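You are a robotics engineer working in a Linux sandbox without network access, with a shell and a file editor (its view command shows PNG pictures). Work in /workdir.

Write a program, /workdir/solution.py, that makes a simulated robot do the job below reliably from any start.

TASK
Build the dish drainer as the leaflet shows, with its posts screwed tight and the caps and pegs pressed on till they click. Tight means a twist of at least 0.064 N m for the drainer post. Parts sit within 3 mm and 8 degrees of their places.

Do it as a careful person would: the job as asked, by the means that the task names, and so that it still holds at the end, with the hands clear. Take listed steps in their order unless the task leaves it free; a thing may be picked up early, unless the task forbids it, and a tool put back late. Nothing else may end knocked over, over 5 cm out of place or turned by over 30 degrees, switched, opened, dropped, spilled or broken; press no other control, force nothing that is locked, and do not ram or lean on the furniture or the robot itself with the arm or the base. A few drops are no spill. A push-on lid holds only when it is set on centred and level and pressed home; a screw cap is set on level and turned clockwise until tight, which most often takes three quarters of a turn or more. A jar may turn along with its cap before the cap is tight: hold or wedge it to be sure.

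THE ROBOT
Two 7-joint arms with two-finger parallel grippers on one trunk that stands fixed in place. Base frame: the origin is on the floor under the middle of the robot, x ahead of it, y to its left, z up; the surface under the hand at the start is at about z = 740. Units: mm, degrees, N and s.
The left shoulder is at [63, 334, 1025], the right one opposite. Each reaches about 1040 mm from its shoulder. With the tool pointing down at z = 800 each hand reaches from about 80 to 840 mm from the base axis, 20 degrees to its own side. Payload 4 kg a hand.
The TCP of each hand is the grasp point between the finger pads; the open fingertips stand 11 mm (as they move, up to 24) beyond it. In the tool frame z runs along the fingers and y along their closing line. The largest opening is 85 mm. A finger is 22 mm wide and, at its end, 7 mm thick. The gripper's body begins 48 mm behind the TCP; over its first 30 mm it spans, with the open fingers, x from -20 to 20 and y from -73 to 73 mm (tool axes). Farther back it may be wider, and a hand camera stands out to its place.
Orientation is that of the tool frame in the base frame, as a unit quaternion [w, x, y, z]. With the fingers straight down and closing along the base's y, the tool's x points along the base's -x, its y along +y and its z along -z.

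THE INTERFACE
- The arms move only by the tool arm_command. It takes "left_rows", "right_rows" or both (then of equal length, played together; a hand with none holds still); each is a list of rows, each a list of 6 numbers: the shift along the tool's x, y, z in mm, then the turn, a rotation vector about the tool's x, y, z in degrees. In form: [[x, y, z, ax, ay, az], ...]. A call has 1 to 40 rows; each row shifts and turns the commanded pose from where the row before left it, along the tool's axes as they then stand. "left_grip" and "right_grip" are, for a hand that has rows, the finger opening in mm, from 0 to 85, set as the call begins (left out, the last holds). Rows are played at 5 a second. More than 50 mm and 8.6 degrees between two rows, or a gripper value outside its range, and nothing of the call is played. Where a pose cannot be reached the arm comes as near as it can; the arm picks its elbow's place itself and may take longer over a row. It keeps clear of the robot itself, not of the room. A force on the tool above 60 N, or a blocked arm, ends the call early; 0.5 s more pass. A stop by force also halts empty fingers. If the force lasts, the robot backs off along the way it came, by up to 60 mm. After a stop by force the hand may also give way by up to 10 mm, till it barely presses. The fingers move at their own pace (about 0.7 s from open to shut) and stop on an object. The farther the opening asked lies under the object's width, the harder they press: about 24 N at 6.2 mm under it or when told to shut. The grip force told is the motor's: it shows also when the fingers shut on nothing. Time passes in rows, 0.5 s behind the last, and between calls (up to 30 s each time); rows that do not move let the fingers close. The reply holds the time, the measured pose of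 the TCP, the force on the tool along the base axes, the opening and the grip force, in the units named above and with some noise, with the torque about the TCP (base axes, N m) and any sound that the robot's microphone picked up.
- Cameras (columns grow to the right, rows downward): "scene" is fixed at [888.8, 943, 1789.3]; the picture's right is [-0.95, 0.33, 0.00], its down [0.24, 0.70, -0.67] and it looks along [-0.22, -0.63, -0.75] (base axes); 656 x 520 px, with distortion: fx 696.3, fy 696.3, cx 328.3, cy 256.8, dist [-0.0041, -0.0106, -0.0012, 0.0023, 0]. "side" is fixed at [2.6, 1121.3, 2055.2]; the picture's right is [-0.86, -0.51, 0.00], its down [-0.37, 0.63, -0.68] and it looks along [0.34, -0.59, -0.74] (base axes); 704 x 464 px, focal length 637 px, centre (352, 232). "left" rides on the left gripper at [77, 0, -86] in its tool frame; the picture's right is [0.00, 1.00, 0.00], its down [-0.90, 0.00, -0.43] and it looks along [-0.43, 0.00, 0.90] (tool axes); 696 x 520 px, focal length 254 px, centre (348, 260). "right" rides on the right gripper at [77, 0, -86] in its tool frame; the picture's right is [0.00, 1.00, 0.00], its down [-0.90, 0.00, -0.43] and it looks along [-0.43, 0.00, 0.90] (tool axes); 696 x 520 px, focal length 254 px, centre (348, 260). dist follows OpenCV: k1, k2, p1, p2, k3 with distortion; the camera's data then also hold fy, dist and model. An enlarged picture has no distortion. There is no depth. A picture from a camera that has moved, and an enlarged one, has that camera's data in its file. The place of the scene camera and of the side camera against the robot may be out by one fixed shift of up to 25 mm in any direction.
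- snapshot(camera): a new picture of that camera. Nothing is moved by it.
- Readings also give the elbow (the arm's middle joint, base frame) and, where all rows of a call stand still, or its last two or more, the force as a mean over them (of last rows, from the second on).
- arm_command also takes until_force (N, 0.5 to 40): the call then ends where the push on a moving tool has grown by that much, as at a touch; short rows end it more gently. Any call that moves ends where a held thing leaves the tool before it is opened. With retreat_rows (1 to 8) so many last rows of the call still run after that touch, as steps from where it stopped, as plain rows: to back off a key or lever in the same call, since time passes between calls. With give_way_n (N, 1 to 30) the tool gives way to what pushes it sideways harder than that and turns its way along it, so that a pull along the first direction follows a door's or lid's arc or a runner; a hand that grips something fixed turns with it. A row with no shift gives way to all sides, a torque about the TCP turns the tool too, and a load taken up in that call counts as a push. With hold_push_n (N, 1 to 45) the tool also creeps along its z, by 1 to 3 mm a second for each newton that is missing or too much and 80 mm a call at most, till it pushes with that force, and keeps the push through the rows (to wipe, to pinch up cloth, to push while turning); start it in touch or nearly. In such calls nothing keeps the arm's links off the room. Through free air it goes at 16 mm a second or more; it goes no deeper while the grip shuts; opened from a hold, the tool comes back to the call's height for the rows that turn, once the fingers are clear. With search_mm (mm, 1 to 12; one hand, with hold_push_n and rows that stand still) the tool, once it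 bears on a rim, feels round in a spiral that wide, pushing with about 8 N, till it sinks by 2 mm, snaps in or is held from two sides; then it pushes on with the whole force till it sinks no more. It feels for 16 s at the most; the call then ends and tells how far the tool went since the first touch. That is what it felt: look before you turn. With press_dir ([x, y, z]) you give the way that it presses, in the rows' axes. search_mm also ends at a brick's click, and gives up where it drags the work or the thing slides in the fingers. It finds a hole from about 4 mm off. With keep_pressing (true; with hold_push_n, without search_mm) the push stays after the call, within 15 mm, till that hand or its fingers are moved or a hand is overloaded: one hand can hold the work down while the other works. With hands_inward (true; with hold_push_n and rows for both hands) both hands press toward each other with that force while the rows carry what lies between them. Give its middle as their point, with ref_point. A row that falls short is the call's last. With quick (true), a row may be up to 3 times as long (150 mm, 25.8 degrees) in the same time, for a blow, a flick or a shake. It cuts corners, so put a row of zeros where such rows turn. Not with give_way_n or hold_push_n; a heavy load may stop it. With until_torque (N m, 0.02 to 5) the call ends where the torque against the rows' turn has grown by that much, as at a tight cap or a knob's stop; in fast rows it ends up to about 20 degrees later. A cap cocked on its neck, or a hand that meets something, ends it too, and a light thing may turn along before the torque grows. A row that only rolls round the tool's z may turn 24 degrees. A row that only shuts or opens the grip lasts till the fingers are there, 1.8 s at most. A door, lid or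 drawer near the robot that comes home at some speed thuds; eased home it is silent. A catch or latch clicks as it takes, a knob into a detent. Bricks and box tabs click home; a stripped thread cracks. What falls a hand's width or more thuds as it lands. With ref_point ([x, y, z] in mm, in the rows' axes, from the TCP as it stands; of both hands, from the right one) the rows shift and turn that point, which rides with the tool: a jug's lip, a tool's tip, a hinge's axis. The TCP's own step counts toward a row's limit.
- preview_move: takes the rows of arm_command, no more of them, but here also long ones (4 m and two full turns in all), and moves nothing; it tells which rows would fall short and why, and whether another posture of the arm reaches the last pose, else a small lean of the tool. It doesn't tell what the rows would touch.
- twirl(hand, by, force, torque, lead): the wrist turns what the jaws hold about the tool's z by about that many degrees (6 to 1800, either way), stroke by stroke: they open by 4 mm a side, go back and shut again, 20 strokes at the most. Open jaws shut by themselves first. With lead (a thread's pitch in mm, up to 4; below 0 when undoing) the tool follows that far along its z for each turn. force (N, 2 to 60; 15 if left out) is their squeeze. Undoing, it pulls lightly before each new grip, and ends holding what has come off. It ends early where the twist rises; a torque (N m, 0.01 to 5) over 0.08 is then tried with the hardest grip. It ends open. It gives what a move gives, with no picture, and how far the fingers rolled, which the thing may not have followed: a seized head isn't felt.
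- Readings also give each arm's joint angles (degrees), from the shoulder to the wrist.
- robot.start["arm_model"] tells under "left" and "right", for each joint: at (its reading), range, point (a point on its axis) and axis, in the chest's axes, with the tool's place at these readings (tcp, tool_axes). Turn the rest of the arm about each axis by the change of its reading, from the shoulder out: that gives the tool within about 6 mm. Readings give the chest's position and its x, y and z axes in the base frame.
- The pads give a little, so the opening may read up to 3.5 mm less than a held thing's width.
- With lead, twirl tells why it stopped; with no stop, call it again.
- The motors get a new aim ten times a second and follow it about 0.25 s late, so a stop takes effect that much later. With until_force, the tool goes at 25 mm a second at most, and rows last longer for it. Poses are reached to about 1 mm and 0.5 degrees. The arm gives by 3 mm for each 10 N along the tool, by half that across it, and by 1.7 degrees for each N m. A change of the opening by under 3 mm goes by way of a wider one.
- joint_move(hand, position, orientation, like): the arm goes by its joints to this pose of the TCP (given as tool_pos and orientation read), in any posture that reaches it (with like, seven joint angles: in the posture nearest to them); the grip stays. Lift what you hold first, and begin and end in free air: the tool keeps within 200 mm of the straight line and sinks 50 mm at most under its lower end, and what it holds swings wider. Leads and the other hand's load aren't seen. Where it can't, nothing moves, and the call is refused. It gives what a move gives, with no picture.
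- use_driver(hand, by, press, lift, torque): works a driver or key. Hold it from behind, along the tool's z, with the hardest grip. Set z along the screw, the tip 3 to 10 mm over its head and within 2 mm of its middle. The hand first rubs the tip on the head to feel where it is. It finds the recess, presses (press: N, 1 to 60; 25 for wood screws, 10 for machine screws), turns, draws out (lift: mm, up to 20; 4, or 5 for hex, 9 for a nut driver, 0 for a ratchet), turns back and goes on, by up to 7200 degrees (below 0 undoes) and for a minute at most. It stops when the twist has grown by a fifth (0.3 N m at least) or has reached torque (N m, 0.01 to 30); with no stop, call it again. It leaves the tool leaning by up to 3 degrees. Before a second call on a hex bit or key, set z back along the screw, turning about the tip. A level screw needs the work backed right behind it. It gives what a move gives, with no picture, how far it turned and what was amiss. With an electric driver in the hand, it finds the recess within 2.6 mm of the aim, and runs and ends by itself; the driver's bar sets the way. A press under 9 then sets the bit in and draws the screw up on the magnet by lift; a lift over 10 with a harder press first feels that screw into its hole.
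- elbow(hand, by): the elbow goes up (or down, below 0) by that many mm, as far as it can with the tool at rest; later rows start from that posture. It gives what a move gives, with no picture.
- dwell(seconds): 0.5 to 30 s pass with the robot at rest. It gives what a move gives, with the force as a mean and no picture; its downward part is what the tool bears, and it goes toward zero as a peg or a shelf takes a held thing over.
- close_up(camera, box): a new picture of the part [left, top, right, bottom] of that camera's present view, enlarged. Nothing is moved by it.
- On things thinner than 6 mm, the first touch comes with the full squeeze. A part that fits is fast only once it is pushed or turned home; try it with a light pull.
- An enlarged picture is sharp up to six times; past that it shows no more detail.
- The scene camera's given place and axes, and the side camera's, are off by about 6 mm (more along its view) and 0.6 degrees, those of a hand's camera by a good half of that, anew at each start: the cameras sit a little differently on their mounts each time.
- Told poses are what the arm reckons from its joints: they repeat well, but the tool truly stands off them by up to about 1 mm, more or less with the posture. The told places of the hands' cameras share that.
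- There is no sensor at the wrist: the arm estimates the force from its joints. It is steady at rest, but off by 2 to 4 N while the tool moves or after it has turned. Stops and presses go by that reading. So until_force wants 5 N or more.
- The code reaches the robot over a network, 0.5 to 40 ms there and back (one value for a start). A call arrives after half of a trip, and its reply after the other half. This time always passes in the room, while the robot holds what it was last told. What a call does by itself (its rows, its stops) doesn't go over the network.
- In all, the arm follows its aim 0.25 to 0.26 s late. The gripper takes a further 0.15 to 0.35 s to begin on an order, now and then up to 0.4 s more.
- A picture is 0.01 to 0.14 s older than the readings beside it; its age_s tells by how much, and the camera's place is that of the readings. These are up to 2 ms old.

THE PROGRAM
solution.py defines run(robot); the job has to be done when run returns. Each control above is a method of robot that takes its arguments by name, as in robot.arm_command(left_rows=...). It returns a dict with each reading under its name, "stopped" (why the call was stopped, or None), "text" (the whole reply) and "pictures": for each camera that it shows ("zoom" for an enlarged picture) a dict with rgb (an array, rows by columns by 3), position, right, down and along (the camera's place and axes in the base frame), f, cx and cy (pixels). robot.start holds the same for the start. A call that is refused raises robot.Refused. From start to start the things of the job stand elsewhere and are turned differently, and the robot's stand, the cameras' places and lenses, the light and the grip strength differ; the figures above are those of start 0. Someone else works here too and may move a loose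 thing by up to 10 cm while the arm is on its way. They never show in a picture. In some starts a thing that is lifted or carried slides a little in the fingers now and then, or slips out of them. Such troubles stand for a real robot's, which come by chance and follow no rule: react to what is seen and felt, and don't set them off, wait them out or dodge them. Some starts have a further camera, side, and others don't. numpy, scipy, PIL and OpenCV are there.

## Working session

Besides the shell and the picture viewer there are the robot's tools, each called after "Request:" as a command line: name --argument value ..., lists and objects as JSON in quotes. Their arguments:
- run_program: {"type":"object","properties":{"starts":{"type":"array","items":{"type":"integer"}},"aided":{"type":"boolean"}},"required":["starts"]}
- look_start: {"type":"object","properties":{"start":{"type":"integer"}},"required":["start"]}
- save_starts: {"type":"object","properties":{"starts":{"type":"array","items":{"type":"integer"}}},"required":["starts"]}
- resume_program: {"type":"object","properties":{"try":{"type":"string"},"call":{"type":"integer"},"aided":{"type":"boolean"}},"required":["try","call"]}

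Start 0 reads:
t: 0.0
left_tool_pos: [517.6, 354.4, 991.2]
left_orientation: [0.001, 0.0, 1.0, 0.0]
left_contact_force: [0.0, 0.0, 0.0]
left_torque: [0.0, 0.0, 0.0]
left_gripper_width: 85.1
left_finger_force: 0.1
left_joint angles: [35.4, 32.1, 62.5, 89.4, -29.1, 76.2, -149.5]
left_elbow: [251.0, 205.1, 1378.1]
right_tool_pos: [438.5, -137.9, 1058.3]
right_orientation: [0.001, -0.001, 1.0, 0.0]
right_contact_force: [0.0, 0.0, 0.0]
right_torque: [0.0, 0.0, 0.0]
right_gripper_width: 85.1
right_finger_force: 0.2
right_joint angles: [0.2, 20.0, -37.9, 84.4, 12.3, 79.8, 141.5]
right_elbow: [199.9, -336.1, 1421.9]
chest position: [0.1, 0.0, 1024.8]
chest axes: [[1.0, 0.0, 0.0], [0.0, 1.0, 0.0], [0.0, 0.0, 1.0]]
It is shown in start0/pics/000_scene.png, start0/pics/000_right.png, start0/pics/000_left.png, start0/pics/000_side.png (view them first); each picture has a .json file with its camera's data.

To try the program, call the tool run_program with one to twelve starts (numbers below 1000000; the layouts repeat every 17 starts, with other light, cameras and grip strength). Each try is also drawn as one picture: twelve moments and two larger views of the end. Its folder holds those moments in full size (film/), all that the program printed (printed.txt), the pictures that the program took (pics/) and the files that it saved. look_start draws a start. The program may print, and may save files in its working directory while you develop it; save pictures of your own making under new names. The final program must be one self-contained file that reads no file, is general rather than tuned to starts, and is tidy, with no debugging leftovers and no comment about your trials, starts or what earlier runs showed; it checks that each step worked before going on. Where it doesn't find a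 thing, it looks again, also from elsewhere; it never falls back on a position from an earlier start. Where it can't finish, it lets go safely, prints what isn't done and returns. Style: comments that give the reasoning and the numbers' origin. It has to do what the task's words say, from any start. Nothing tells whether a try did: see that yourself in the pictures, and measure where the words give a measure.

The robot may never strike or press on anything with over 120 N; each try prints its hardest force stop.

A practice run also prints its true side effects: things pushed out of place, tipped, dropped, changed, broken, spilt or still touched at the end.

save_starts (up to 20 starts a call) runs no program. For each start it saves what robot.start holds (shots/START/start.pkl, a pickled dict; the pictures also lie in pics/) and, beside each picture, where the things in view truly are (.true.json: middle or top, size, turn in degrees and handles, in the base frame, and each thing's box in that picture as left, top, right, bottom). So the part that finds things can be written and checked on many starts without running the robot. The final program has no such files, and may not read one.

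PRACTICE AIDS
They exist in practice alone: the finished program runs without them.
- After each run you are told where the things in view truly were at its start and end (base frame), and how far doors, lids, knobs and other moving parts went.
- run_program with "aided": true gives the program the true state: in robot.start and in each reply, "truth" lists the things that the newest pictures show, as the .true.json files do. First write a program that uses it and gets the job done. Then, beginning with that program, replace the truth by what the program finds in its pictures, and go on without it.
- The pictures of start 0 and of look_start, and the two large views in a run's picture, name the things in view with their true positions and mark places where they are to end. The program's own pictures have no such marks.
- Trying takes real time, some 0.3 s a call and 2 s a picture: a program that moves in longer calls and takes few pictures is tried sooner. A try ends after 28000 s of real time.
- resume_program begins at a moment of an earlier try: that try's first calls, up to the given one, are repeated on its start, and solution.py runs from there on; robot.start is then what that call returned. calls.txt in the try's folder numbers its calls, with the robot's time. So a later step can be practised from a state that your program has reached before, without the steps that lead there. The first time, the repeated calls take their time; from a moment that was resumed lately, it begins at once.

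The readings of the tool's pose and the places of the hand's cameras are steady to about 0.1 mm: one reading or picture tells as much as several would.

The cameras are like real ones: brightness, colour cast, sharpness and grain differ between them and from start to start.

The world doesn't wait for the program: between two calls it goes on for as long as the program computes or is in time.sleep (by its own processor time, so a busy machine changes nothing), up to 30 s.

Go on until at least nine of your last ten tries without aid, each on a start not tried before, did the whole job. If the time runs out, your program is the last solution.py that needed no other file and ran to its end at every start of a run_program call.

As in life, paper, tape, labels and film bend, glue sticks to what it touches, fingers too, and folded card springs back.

```bash
cd /workdir; ls -laR . | head -50; for f in start0/pics/*.json; do echo $f; cat $f; echo; done; nproc; free -g; python3 -c "import cv2, scipy, numpy; print(cv2.__version__, scipy.__version__, numpy.__version__)"; python3 --version
```

```text
.:
total 16
drwxr-xr-x  4 agent agent 4096 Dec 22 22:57 .
drwxr-xr-x 22 root  root  4096 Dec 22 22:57 ..
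drwxr-xr-x  2 agent agent 4096 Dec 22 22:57 pics
drwxr-xr-x  3 agent agent 4096 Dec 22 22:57 start0

./pics:
total 8
drwxr-xr-x 2 agent agent 4096 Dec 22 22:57 .
drwxr-xr-x 4 agent agent 4096 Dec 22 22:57 ..

./start0:
total 12
drwxr-xr-x 3 agent agent 4096 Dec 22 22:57 .
drwxr-xr-x 4 agent agent 4096 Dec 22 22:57 ..
drwxr-xr-x 2 agent agent 4096 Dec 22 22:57 pics

./start0/pics:
total 2068
drwxr-xr-x 2 agent agent   4096 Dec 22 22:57 .
drwxr-xr-x 3 agent agent   4096 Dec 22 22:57 ..
-rw-r--r-- 1 agent agent    195 Jan  1  1970 000_left.json
-rw-r--r-- 1 agent agent 538149 Jan  1  1970 000_left.png
-rw-r--r-- 1 agent agent    193 Jan  1  1970 000_right.json
-rw-r--r-- 1 agent agent 570697 Jan  1  1970 000_right.png
-rw-r--r-- 1 agent agent    276 Jan  1  1970 000_scene.json
-rw-r--r-- 1 agent agent 505448 Jan  1  1970 000_scene.png
-rw-r--r-- 1 agent agent    194 Jan  1  1970 000_side.json
-rw-r--r-- 1 agent agent 468039 Jan  1  1970 000_side.png
start0/pics/000_left.json
{"position": [440.9, 355.7, 1077.6], "right": [-0.0012, 1.0, -0.0009], "down": [0.9013, 0.0015, 0.4334], "along": [0.4334, -0.0003, -0.9013], "f": 254.2, "cx": 348.0, "cy": 260.0, "age_s": 0.037}
start0/pics/000_right.json
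{"position": [362.7, -138.2, 1144.6], "right": [-0.0018, 1.0, 0.0001], "down": [0.9015, 0.0016, 0.4328], "along": [0.4328, 0.0009, -0.9015], "f": 254.2, "cx": 348.0, "cy": 260.0, "age_s": 0.03}
start0/pics/000_scene.json
{"position": [888.8, 943.0, 1789.3], "right": [-0.9451, 0.3269, 0.0], "down": [0.2437, 0.7045, -0.6665], "along": [-0.2179, -0.6299, -0.7455], "f": 696.3, "cx": 328.3, "cy": 256.8, "fy": 696.3, "dist": [-0.0041, -0.0106, -0.0012, 0.0023, 0], "model": "radial", "age_s": 0.039}
start0/pics/000_side.json
{"position": [2.6, 1121.3, 2055.2], "right": [-0.8631, -0.505, 0.0], "down": [-0.3712, 0.6345, -0.678], "along": [0.3424, -0.5852, -0.7351], "f": 637.4, "cx": 352.0, "cy": 232.0, "age_s": 0.087}
2
               total        used        free      shared  buff/cache   available
Mem:               3           0           3           0           0           3
Swap:              0           0           0
4.12.0 1.16.1 2.3.5
Python 3.13.15
```

View /workdir/start0/pics/000_scene.png

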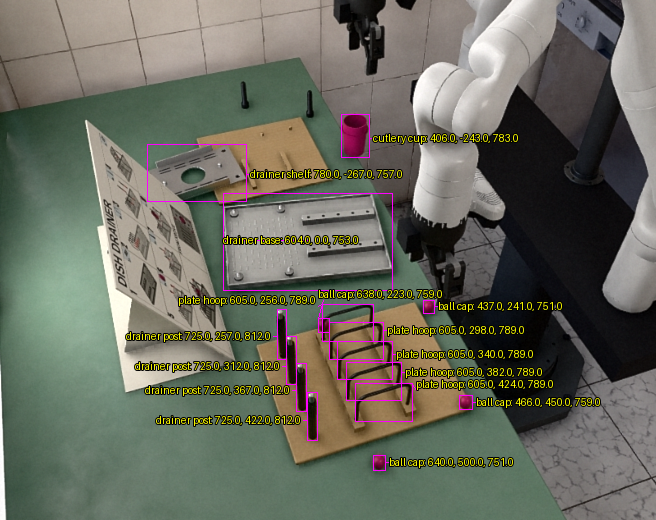

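View /workdir/start0/pics/000_right.png

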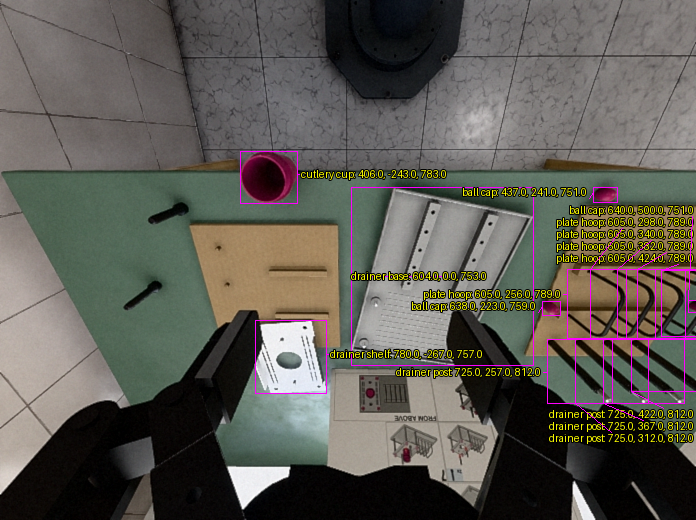

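View /workdir/start0/pics/000_left.png

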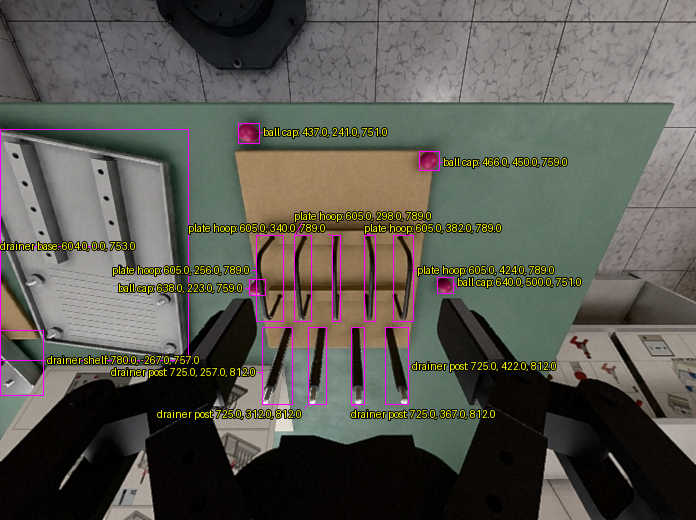

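View /workdir/start0/pics/000_side.png

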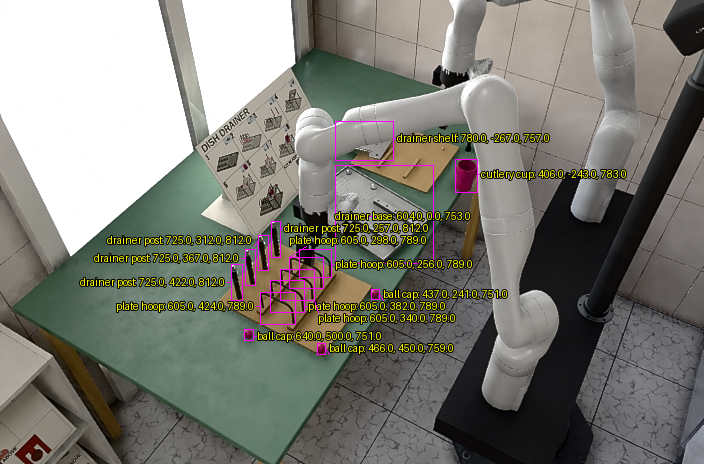

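Request:
save_starts --starts '[0,1,2,3,4,5,6,7,8,9,10,11,12,13,14,15,16]'

```text
shots/0: start.pkl, pics/000_scene.true.json, pics/000_right.true.json, pics/000_left.true.json, pics/000_side.true.json
shots/1: start.pkl, pics/000_scene.true.json, pics/000_right.true.json, pics/000_left.true.json, pics/000_side.true.json
shots/2: start.pkl, pics/000_scene.true.json, pics/000_right.true.json, pics/000_left.true.json, pics/000_side.true.json
shots/3: start.pkl, pics/000_scene.true.json, pics/000_right.true.json, pics/000_left.true.json, pics/000_side.true.json
shots/4: start.pkl, pics/000_scene.true.json, pics/000_right.true.json, pics/000_left.true.json, pics/000_side.true.json
shots/5: start.pkl, pics/000_scene.true.json, pics/000_right.true.json, pics/000_left.true.json, pics/000_side.true.json
shots/6: start.pkl, pics/000_scene.true.json, pics/000_right.true.json, pics/000_left.true.json, pics/000_side.true.json
shots/7: start.pkl, pics/000_scene.true.json, pics/000_right.true.json, pics/000_left.true.json, pics/000_side.true.json
shots/8: start.pkl, pics/000_scene.true.json, pics/000_right.true.json, pics/000_left.true.json, pics/000_side.true.json
shots/9: start.pkl, pics/000_scene.true.json, pics/000_right.true.json, pics/000_left.true.json, pics/000_side.true.json
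shots/10: start.pkl, pics/000_scene.true.json, pics/000_right.true.json, pics/000_left.true.json, pics/000_side.true.json
shots/11: start.pkl, pics/000_scene.true.json, pics/000_right.true.json, pics/000_left.true.json, pics/000_side.true.json
shots/12: start.pkl, pics/000_scene.true.json, pics/000_right.true.json, pics/000_left.true.json, pics/000_side.true.json
shots/13: start.pkl, pics/000_scene.true.json, pics/000_right.true.json, pics/000_left.true.json, pics/000_side.true.json
shots/14: start.pkl, pics/000_scene.true.json, pics/000_right.true.json, pics/000_left.true.json, pics/000_side.true.json
shots/15: start.pkl, pics/000_scene.true.json, pics/000_right.true.json, pics/000_left.true.json, pics/000_side.true.json
shots/16: start.pkl, pics/000_scene.true.json, pics/000_right.true.json, pics/000_left.true.json, pics/000_side.true.json
```

```bash
cd /workdir; ls -la shots/0 shots/0/pics; cat shots/0/pics/000_scene.true.json; echo; python3 -c "
import pickle
d=pickle.load(open('shots/0/start.pkl','rb'))
for k,v in d.items():
    if k=='pictures':
        for c,p in v.items(): print(c,{a:(b if a!='rgb' else b.shape) for a,b in p.items()})
    else: print(k,':',v)
"
```

```text
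shots/0:
total 4096
drwxr-xr-x  3 agent agent    4096 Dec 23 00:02 .
drwxr-xr-x 19 agent agent    4096 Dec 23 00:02 ..
drwxr-xr-x  2 agent agent    4096 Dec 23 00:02 pics
-rw-r--r--  1 agent agent 4180011 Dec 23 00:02 start.pkl

shots/0/pics:
total 2060
drwxr-xr-x 2 agent agent   4096 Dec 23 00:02 .
drwxr-xr-x 3 agent agent   4096 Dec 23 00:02 ..
-rw-r--r-- 1 agent agent    195 Jan  1  1970 000_left.json
-rw-r--r-- 1 agent agent 534303 Jan  1  1970 000_left.png
-rw-r--r-- 1 agent agent   2705 Jan  1  1970 000_left.true.json
-rw-r--r-- 1 agent agent    193 Jan  1  1970 000_right.json
-rw-r--r-- 1 agent agent 573991 Jan  1  1970 000_right.png
-rw-r--r-- 1 agent agent   2710 Jan  1  1970 000_right.true.json
-rw-r--r-- 1 agent agent    276 Jan  1  1970 000_scene.json
-rw-r--r-- 1 agent agent 499290 Jan  1  1970 000_scene.png
-rw-r--r-- 1 agent agent   2739 Jan  1  1970 000_scene.true.json
-rw-r--r-- 1 agent agent    194 Jan  1  1970 000_side.json
-rw-r--r-- 1 agent agent 452127 Jan  1  1970 000_side.png
-rw-r--r-- 1 agent agent   2710 Jan  1  1970 000_side.true.json
{"time_s": 0.0, "things": [{"name": "drainer base", "centre": [604.0, 0.0, 753.0], "size": [320.0, 220.0, 27.0], "yaw": -11.0, "tilt": 0, "foot_top_z": [740.0, 767.0], "box": [223, 193, 392, 290]}, {"name": "plate hoop", "centre": [605.0, 424.0, 789.0], "size": [6.0, 97.0, 82.0], "yaw": -90.0, "tilt": 0, "foot_top_z": [748.0, 830.0], "box": [355, 383, 412, 421]}, {"name": "plate hoop", "centre": [605.0, 382.0, 789.0], "size": [6.0, 97.0, 82.0], "yaw": -90.0, "tilt": 0, "foot_top_z": [748.0, 830.0], "box": [346, 362, 401, 400]}, {"name": "plate hoop", "centre": [605.0, 340.0, 789.0], "size": [6.0, 97.0, 82.0], "yaw": -90.0, "tilt": 0, "foot_top_z": [748.0, 830.0], "box": [337, 341, 392, 379]}, {"name": "plate hoop",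 "centre": [605.0, 298.0, 789.0], "size": [6.0, 97.0, 82.0], "yaw": -90.0, "tilt": 0, "foot_top_z": [748.0, 830.0], "box": [329, 322, 383, 359]}, {"name": "plate hoop", "centre": [605.0, 256.0, 789.0], "size": [6.0, 97.0, 82.0], "yaw": -90.0, "tilt": 0, "foot_top_z": [748.0, 830.0], "box": [322, 304, 373, 341]}, {"name": "drainer shelf", "centre": [780.0, -267.0, 757.0], "size": [128.0, 206.0, 22.0], "yaw": -85.0, "tilt": 3, "foot_top_z": [740.0, 774.0], "box": [147, 144, 246, 201]}, {"name": "cutlery cup", "centre": [406.0, -243.0, 783.0], "size": [59.0, 59.0, 86.0], "yaw": 153.0, "tilt": 0, "foot_top_z": [740.0, 826.0], "box": [341, 114, 369, 157]}, {"name": "drainer post", "centre": [725.0, 422.0, 812.0], "size": [14.0, 14.0, 128.0], "yaw": -90.0, "tilt": 0, "foot_top_z": [748.0, 876.0], "box": [307, 392, 317, 440]}, {"name": "ball cap", "centre": [437.0, 241.0, 751.0], "size": [18.0, 18.0, 22.0], "yaw": 39.0, "tilt": 0, "foot_top_z": [740.0, 761.0], "box": [423, 300, 434, 313]}, {"name": "drainer post", "centre": [725.0, 367.0, 812.0], "size": [14.0, 14.0, 128.0], "yaw": -90.0, "tilt": 0, "foot_top_z": [748.0, 876.0], "box": [296, 363, 306, 411]}, {"name": "ball cap", "centre": [640.0, 500.0, 751.0], "size": [18.0, 18.0, 22.0], "yaw": -53.0, "tilt": 0, "foot_top_z": [740.0, 761.0], "box": [373, 455, 385, 470]}, {"name": "drainer post", "centre": [725.0, 312.0, 812.0], "size": [14.0, 14.0, 128.0], "yaw": -90.0, "tilt": 0, "foot_top_z": [748.0, 876.0], "box": [286, 336, 296, 384]}, {"name": "ball cap", "centre": [466.0, 450.0, 759.0], "size": [18.0, 18.0, 22.0], "yaw": 72.0, "tilt": 0, "foot_top_z": [748.0, 769.0], "box": [459, 395, 472, 409]}, {"name": "drainer post", "centre": [725.0, 257.0, 812.0], "size": [14.0, 14.0, 128.0], "yaw": -90.0, "tilt": 0, "foot_top_z":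 [748.0, 876.0], "box": [277, 309, 286, 359]}, {"name": "ball cap", "centre": [638.0, 223.0, 759.0], "size": [18.0, 18.0, 22.0], "yaw": -147.0, "tilt": 0, "foot_top_z": [748.0, 769.0], "box": [318, 318, 329, 332]}]}
stopped : None
text : t: 0.0
left_tool_pos: [517.6, 354.4, 991.2]
left_orientation: [0.001, 0.0, 1.0, 0.0]
left_contact_force: [0.0, 0.0, 0.0]
left_torque: [0.0, 0.0, 0.0]
left_gripper_width: 85.1
left_finger_force: 0.1
left_joint angles: [35.4, 32.1, 62.5, 89.4, -29.1, 76.2, -149.5]
left_elbow: [251.0, 205.1, 1378.1]
right_tool_pos: [438.5, -137.9, 1058.3]
right_orientation: [0.001, -0.001, 1.0, 0.0]
right_contact_force: [0.0, 0.0, 0.0]
right_torque: [0.0, 0.0, 0.0]
right_gripper_width: 85.1
right_finger_force: 0.2
right_joint angles: [0.2, 20.0, -37.9, 84.4, 12.3, 79.8, 141.5]
right_elbow: [199.9, -336.1, 1421.9]
chest position: [0.1, 0.0, 1024.8]
chest axes: [[1.0, 0.0, 0.0], [0.0, 1.0, 0.0], [0.0, 0.0, 1.0]]
t : 0.0
left_tool_pos : [517.6, 354.4, 991.2]
left_orientation : [0.001, 0.0, 1.0, 0.0]
left_contact_force : [0.0, 0.0, 0.0]
left_torque : [0.0, 0.0, 0.0]
left_gripper_width : 85.1
left_finger_force : 0.1
left_joint angles : [35.4, 32.1, 62.5, 89.4, -29.1, 76.2, -149.5]
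left_elbow : [251.0, 205.1, 1378.1]
right_tool_pos : [438.5, -137.9, 1058.3]
right_orientation : [0.001, -0.001, 1.0, 0.0]
right_contact_force : [0.0, 0.0, 0.0]
right_torque : [0.0, 0.0, 0.0]
right_gripper_width : 85.1
right_finger_force : 0.2
right_joint angles : [0.2, 20.0, -37.9, 84.4, 12.3, 79.8, 141.5]
right_elbow : [199.9, -336.1, 1421.9]
chest position : [0.1, 0.0, 1024.8]
chest axes : [[1.0, 0.0, 0.0], [0.0, 1.0, 0.0], [0.0, 0.0, 1.0]]
scene {'position': array([ 888.8,  943. , 1789.3]), 'right': array([-0.9451,  0.3269,  0.    ]), 'down': array([ 0.2437,  0.7045, -0.6665]), 'along': array([-0.2179, -0.6299, -0.7455]), 'f': 696.3, 'cx': 328.3, 'cy': 256.8, 'fy': 696.3, 'dist': array([-0.0041, -0.0106, -0.0012,  0.0023,  0.    ]), 'model': 'radial', 'age_s': 0.039, 'rgb': (520, 656, 3)}
right {'position': array([ 362.7, -138.2, 1144.6]), 'right': array([-1.8e-03,  1.0e+00,  1.0e-04]), 'down': array([0.9015, 0.0016, 0.4328]), 'along': array([ 4.328e-01,  9.000e-04, -9.015e-01]), 'f': 254.2, 'cx': 348.0, 'cy': 260.0, 'age_s': 0.03, 'rgb': (520, 696, 3)}
left {'position': array([ 440.9,  355.7, 1077.6]), 'right': array([-1.2e-03,  1.0e+00, -9.0e-04]), 'down': array([0.9013, 0.0015, 0.4334]), 'along': array([ 4.334e-01, -3.000e-04, -9.013e-01]), 'f': 254.2, 'cx': 348.0, 'cy': 260.0, 'age_s': 0.037, 'rgb': (520, 696, 3)}
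side {'position': array([   2.6, 1121.3, 2055.2]), 'right': array([-0.8631, -0.505 ,  0.    ]), 'down': array([-0.3712,  0.6345, -0.678 ]), 'along': array([ 0.3424, -0.5852, -0.7351]), 'f': 637.4, 'cx': 352.0, 'cy': 232.0, 'age_s': 0.087, 'rgb': (464, 704, 3)}
arm_model : {'left': {'at': [35.37, 32.11, 62.45, 89.4, -29.1, 76.2, -149.54], 'range': [[-175.0, 175.0], [-126.0, 126.0], [-175.0, 175.0], [2.0, 145.0], [-175.0, 175.0], [-117.0, 117.0], [-175.0, 175.0]], 'point': [[60.0, 330.0, -128.4], [63.1, 334.4, 0.0], [158.0, 274.8, 178.2], [251.3, 204.9, 353.4], [428.0, 302.5, 301.0], [516.8, 354.6, 275.9], [517.3, 354.4, 108.5]], 'axis': [[0.0, 0.0, -1.0], [0.5789, 0.8154, 0.0], [0.4334, -0.3077, 0.8471], [-0.3447, 0.8119, 0.4712], [0.8372, 0.4929, -0.2369], [-0.5077, 0.8616, -0.0014], [0.0022, -0.0004, -1.0]], 'slides': [False, False, False, False, False, False, False], 'tcp': [517.6, 354.3, -33.6], 'tool_axes': [[-1.0, -0.0008, -0.0022], [-0.0008, 1.0, -0.0004], [0.0022, -0.0004, -1.0]]}, 'right': {'at': [0.18, 19.96, -37.88, 84.37, 12.33, 79.77, 141.52], 'range': [[-175.0, 175.0], [-126.0, 126.0], [-175.0, 175.0], [2.0, 145.0], [-175.0, 175.0], [-117.0, 117.0], [-175.0, 175.0]], 'point': [[60.0, -330.0, -128.4], [60.0, -335.4, 0.0], [131.9, -341.5, 197.7], [200.0, -336.3, 396.8], [356.8, -203.4, 361.5], [438.2, -138.3, 342.8], [438.4, -138.0, 175.4]], 'axis': [[0.0, 0.0, 1.0], [-0.0031, 1.0, 0.0], [-0.3414, -0.0011, -0.9399], [-0.5796, 0.7875, 0.2097], [-0.7699, -0.6135, 0.1759], [-0.6233, 0.782, -0.0005], [-0.0017, -0.0006, 1.0]], 'slides': [False, False, False, False, False, False, False], 'tcp': [438.6, -137.9, 33.3], 'tool_axes': [[-1.0, -0.0014, -0.0017], [-0.0014, 1.0, 0.0006], [0.0017, 0.0006, -1.0]]}}
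```

```bash
cd /workdir; mkdir -p tmp; python3 -c "
from PIL import Image
for cam in ['scene']:
  for part,(a,b) in enumerate([(0,6),(6,12),(12,17)]):
    ims=[Image.open(f'shots/{i}/pics/000_{cam}.png') for i in range(a,b)]
    W=Image.new('RGB',(700*3,540*2))
    for k,im in enumerate(ims):
        print(im.size)
        W.paste(im,((k%3)*700,(k//3)*540))
    W.save(f'tmp/{cam}_{part}.png')
"
```

```text
(656, 520)
(656, 520)
(656, 520)
(656, 520)
(656, 520)
(656, 520)
(656, 520)
(656, 520)
(656, 520)
(656, 520)
(656, 520)
(656, 520)
(656, 520)
(656, 520)
(656, 520)
(656, 520)
(656, 520)
```

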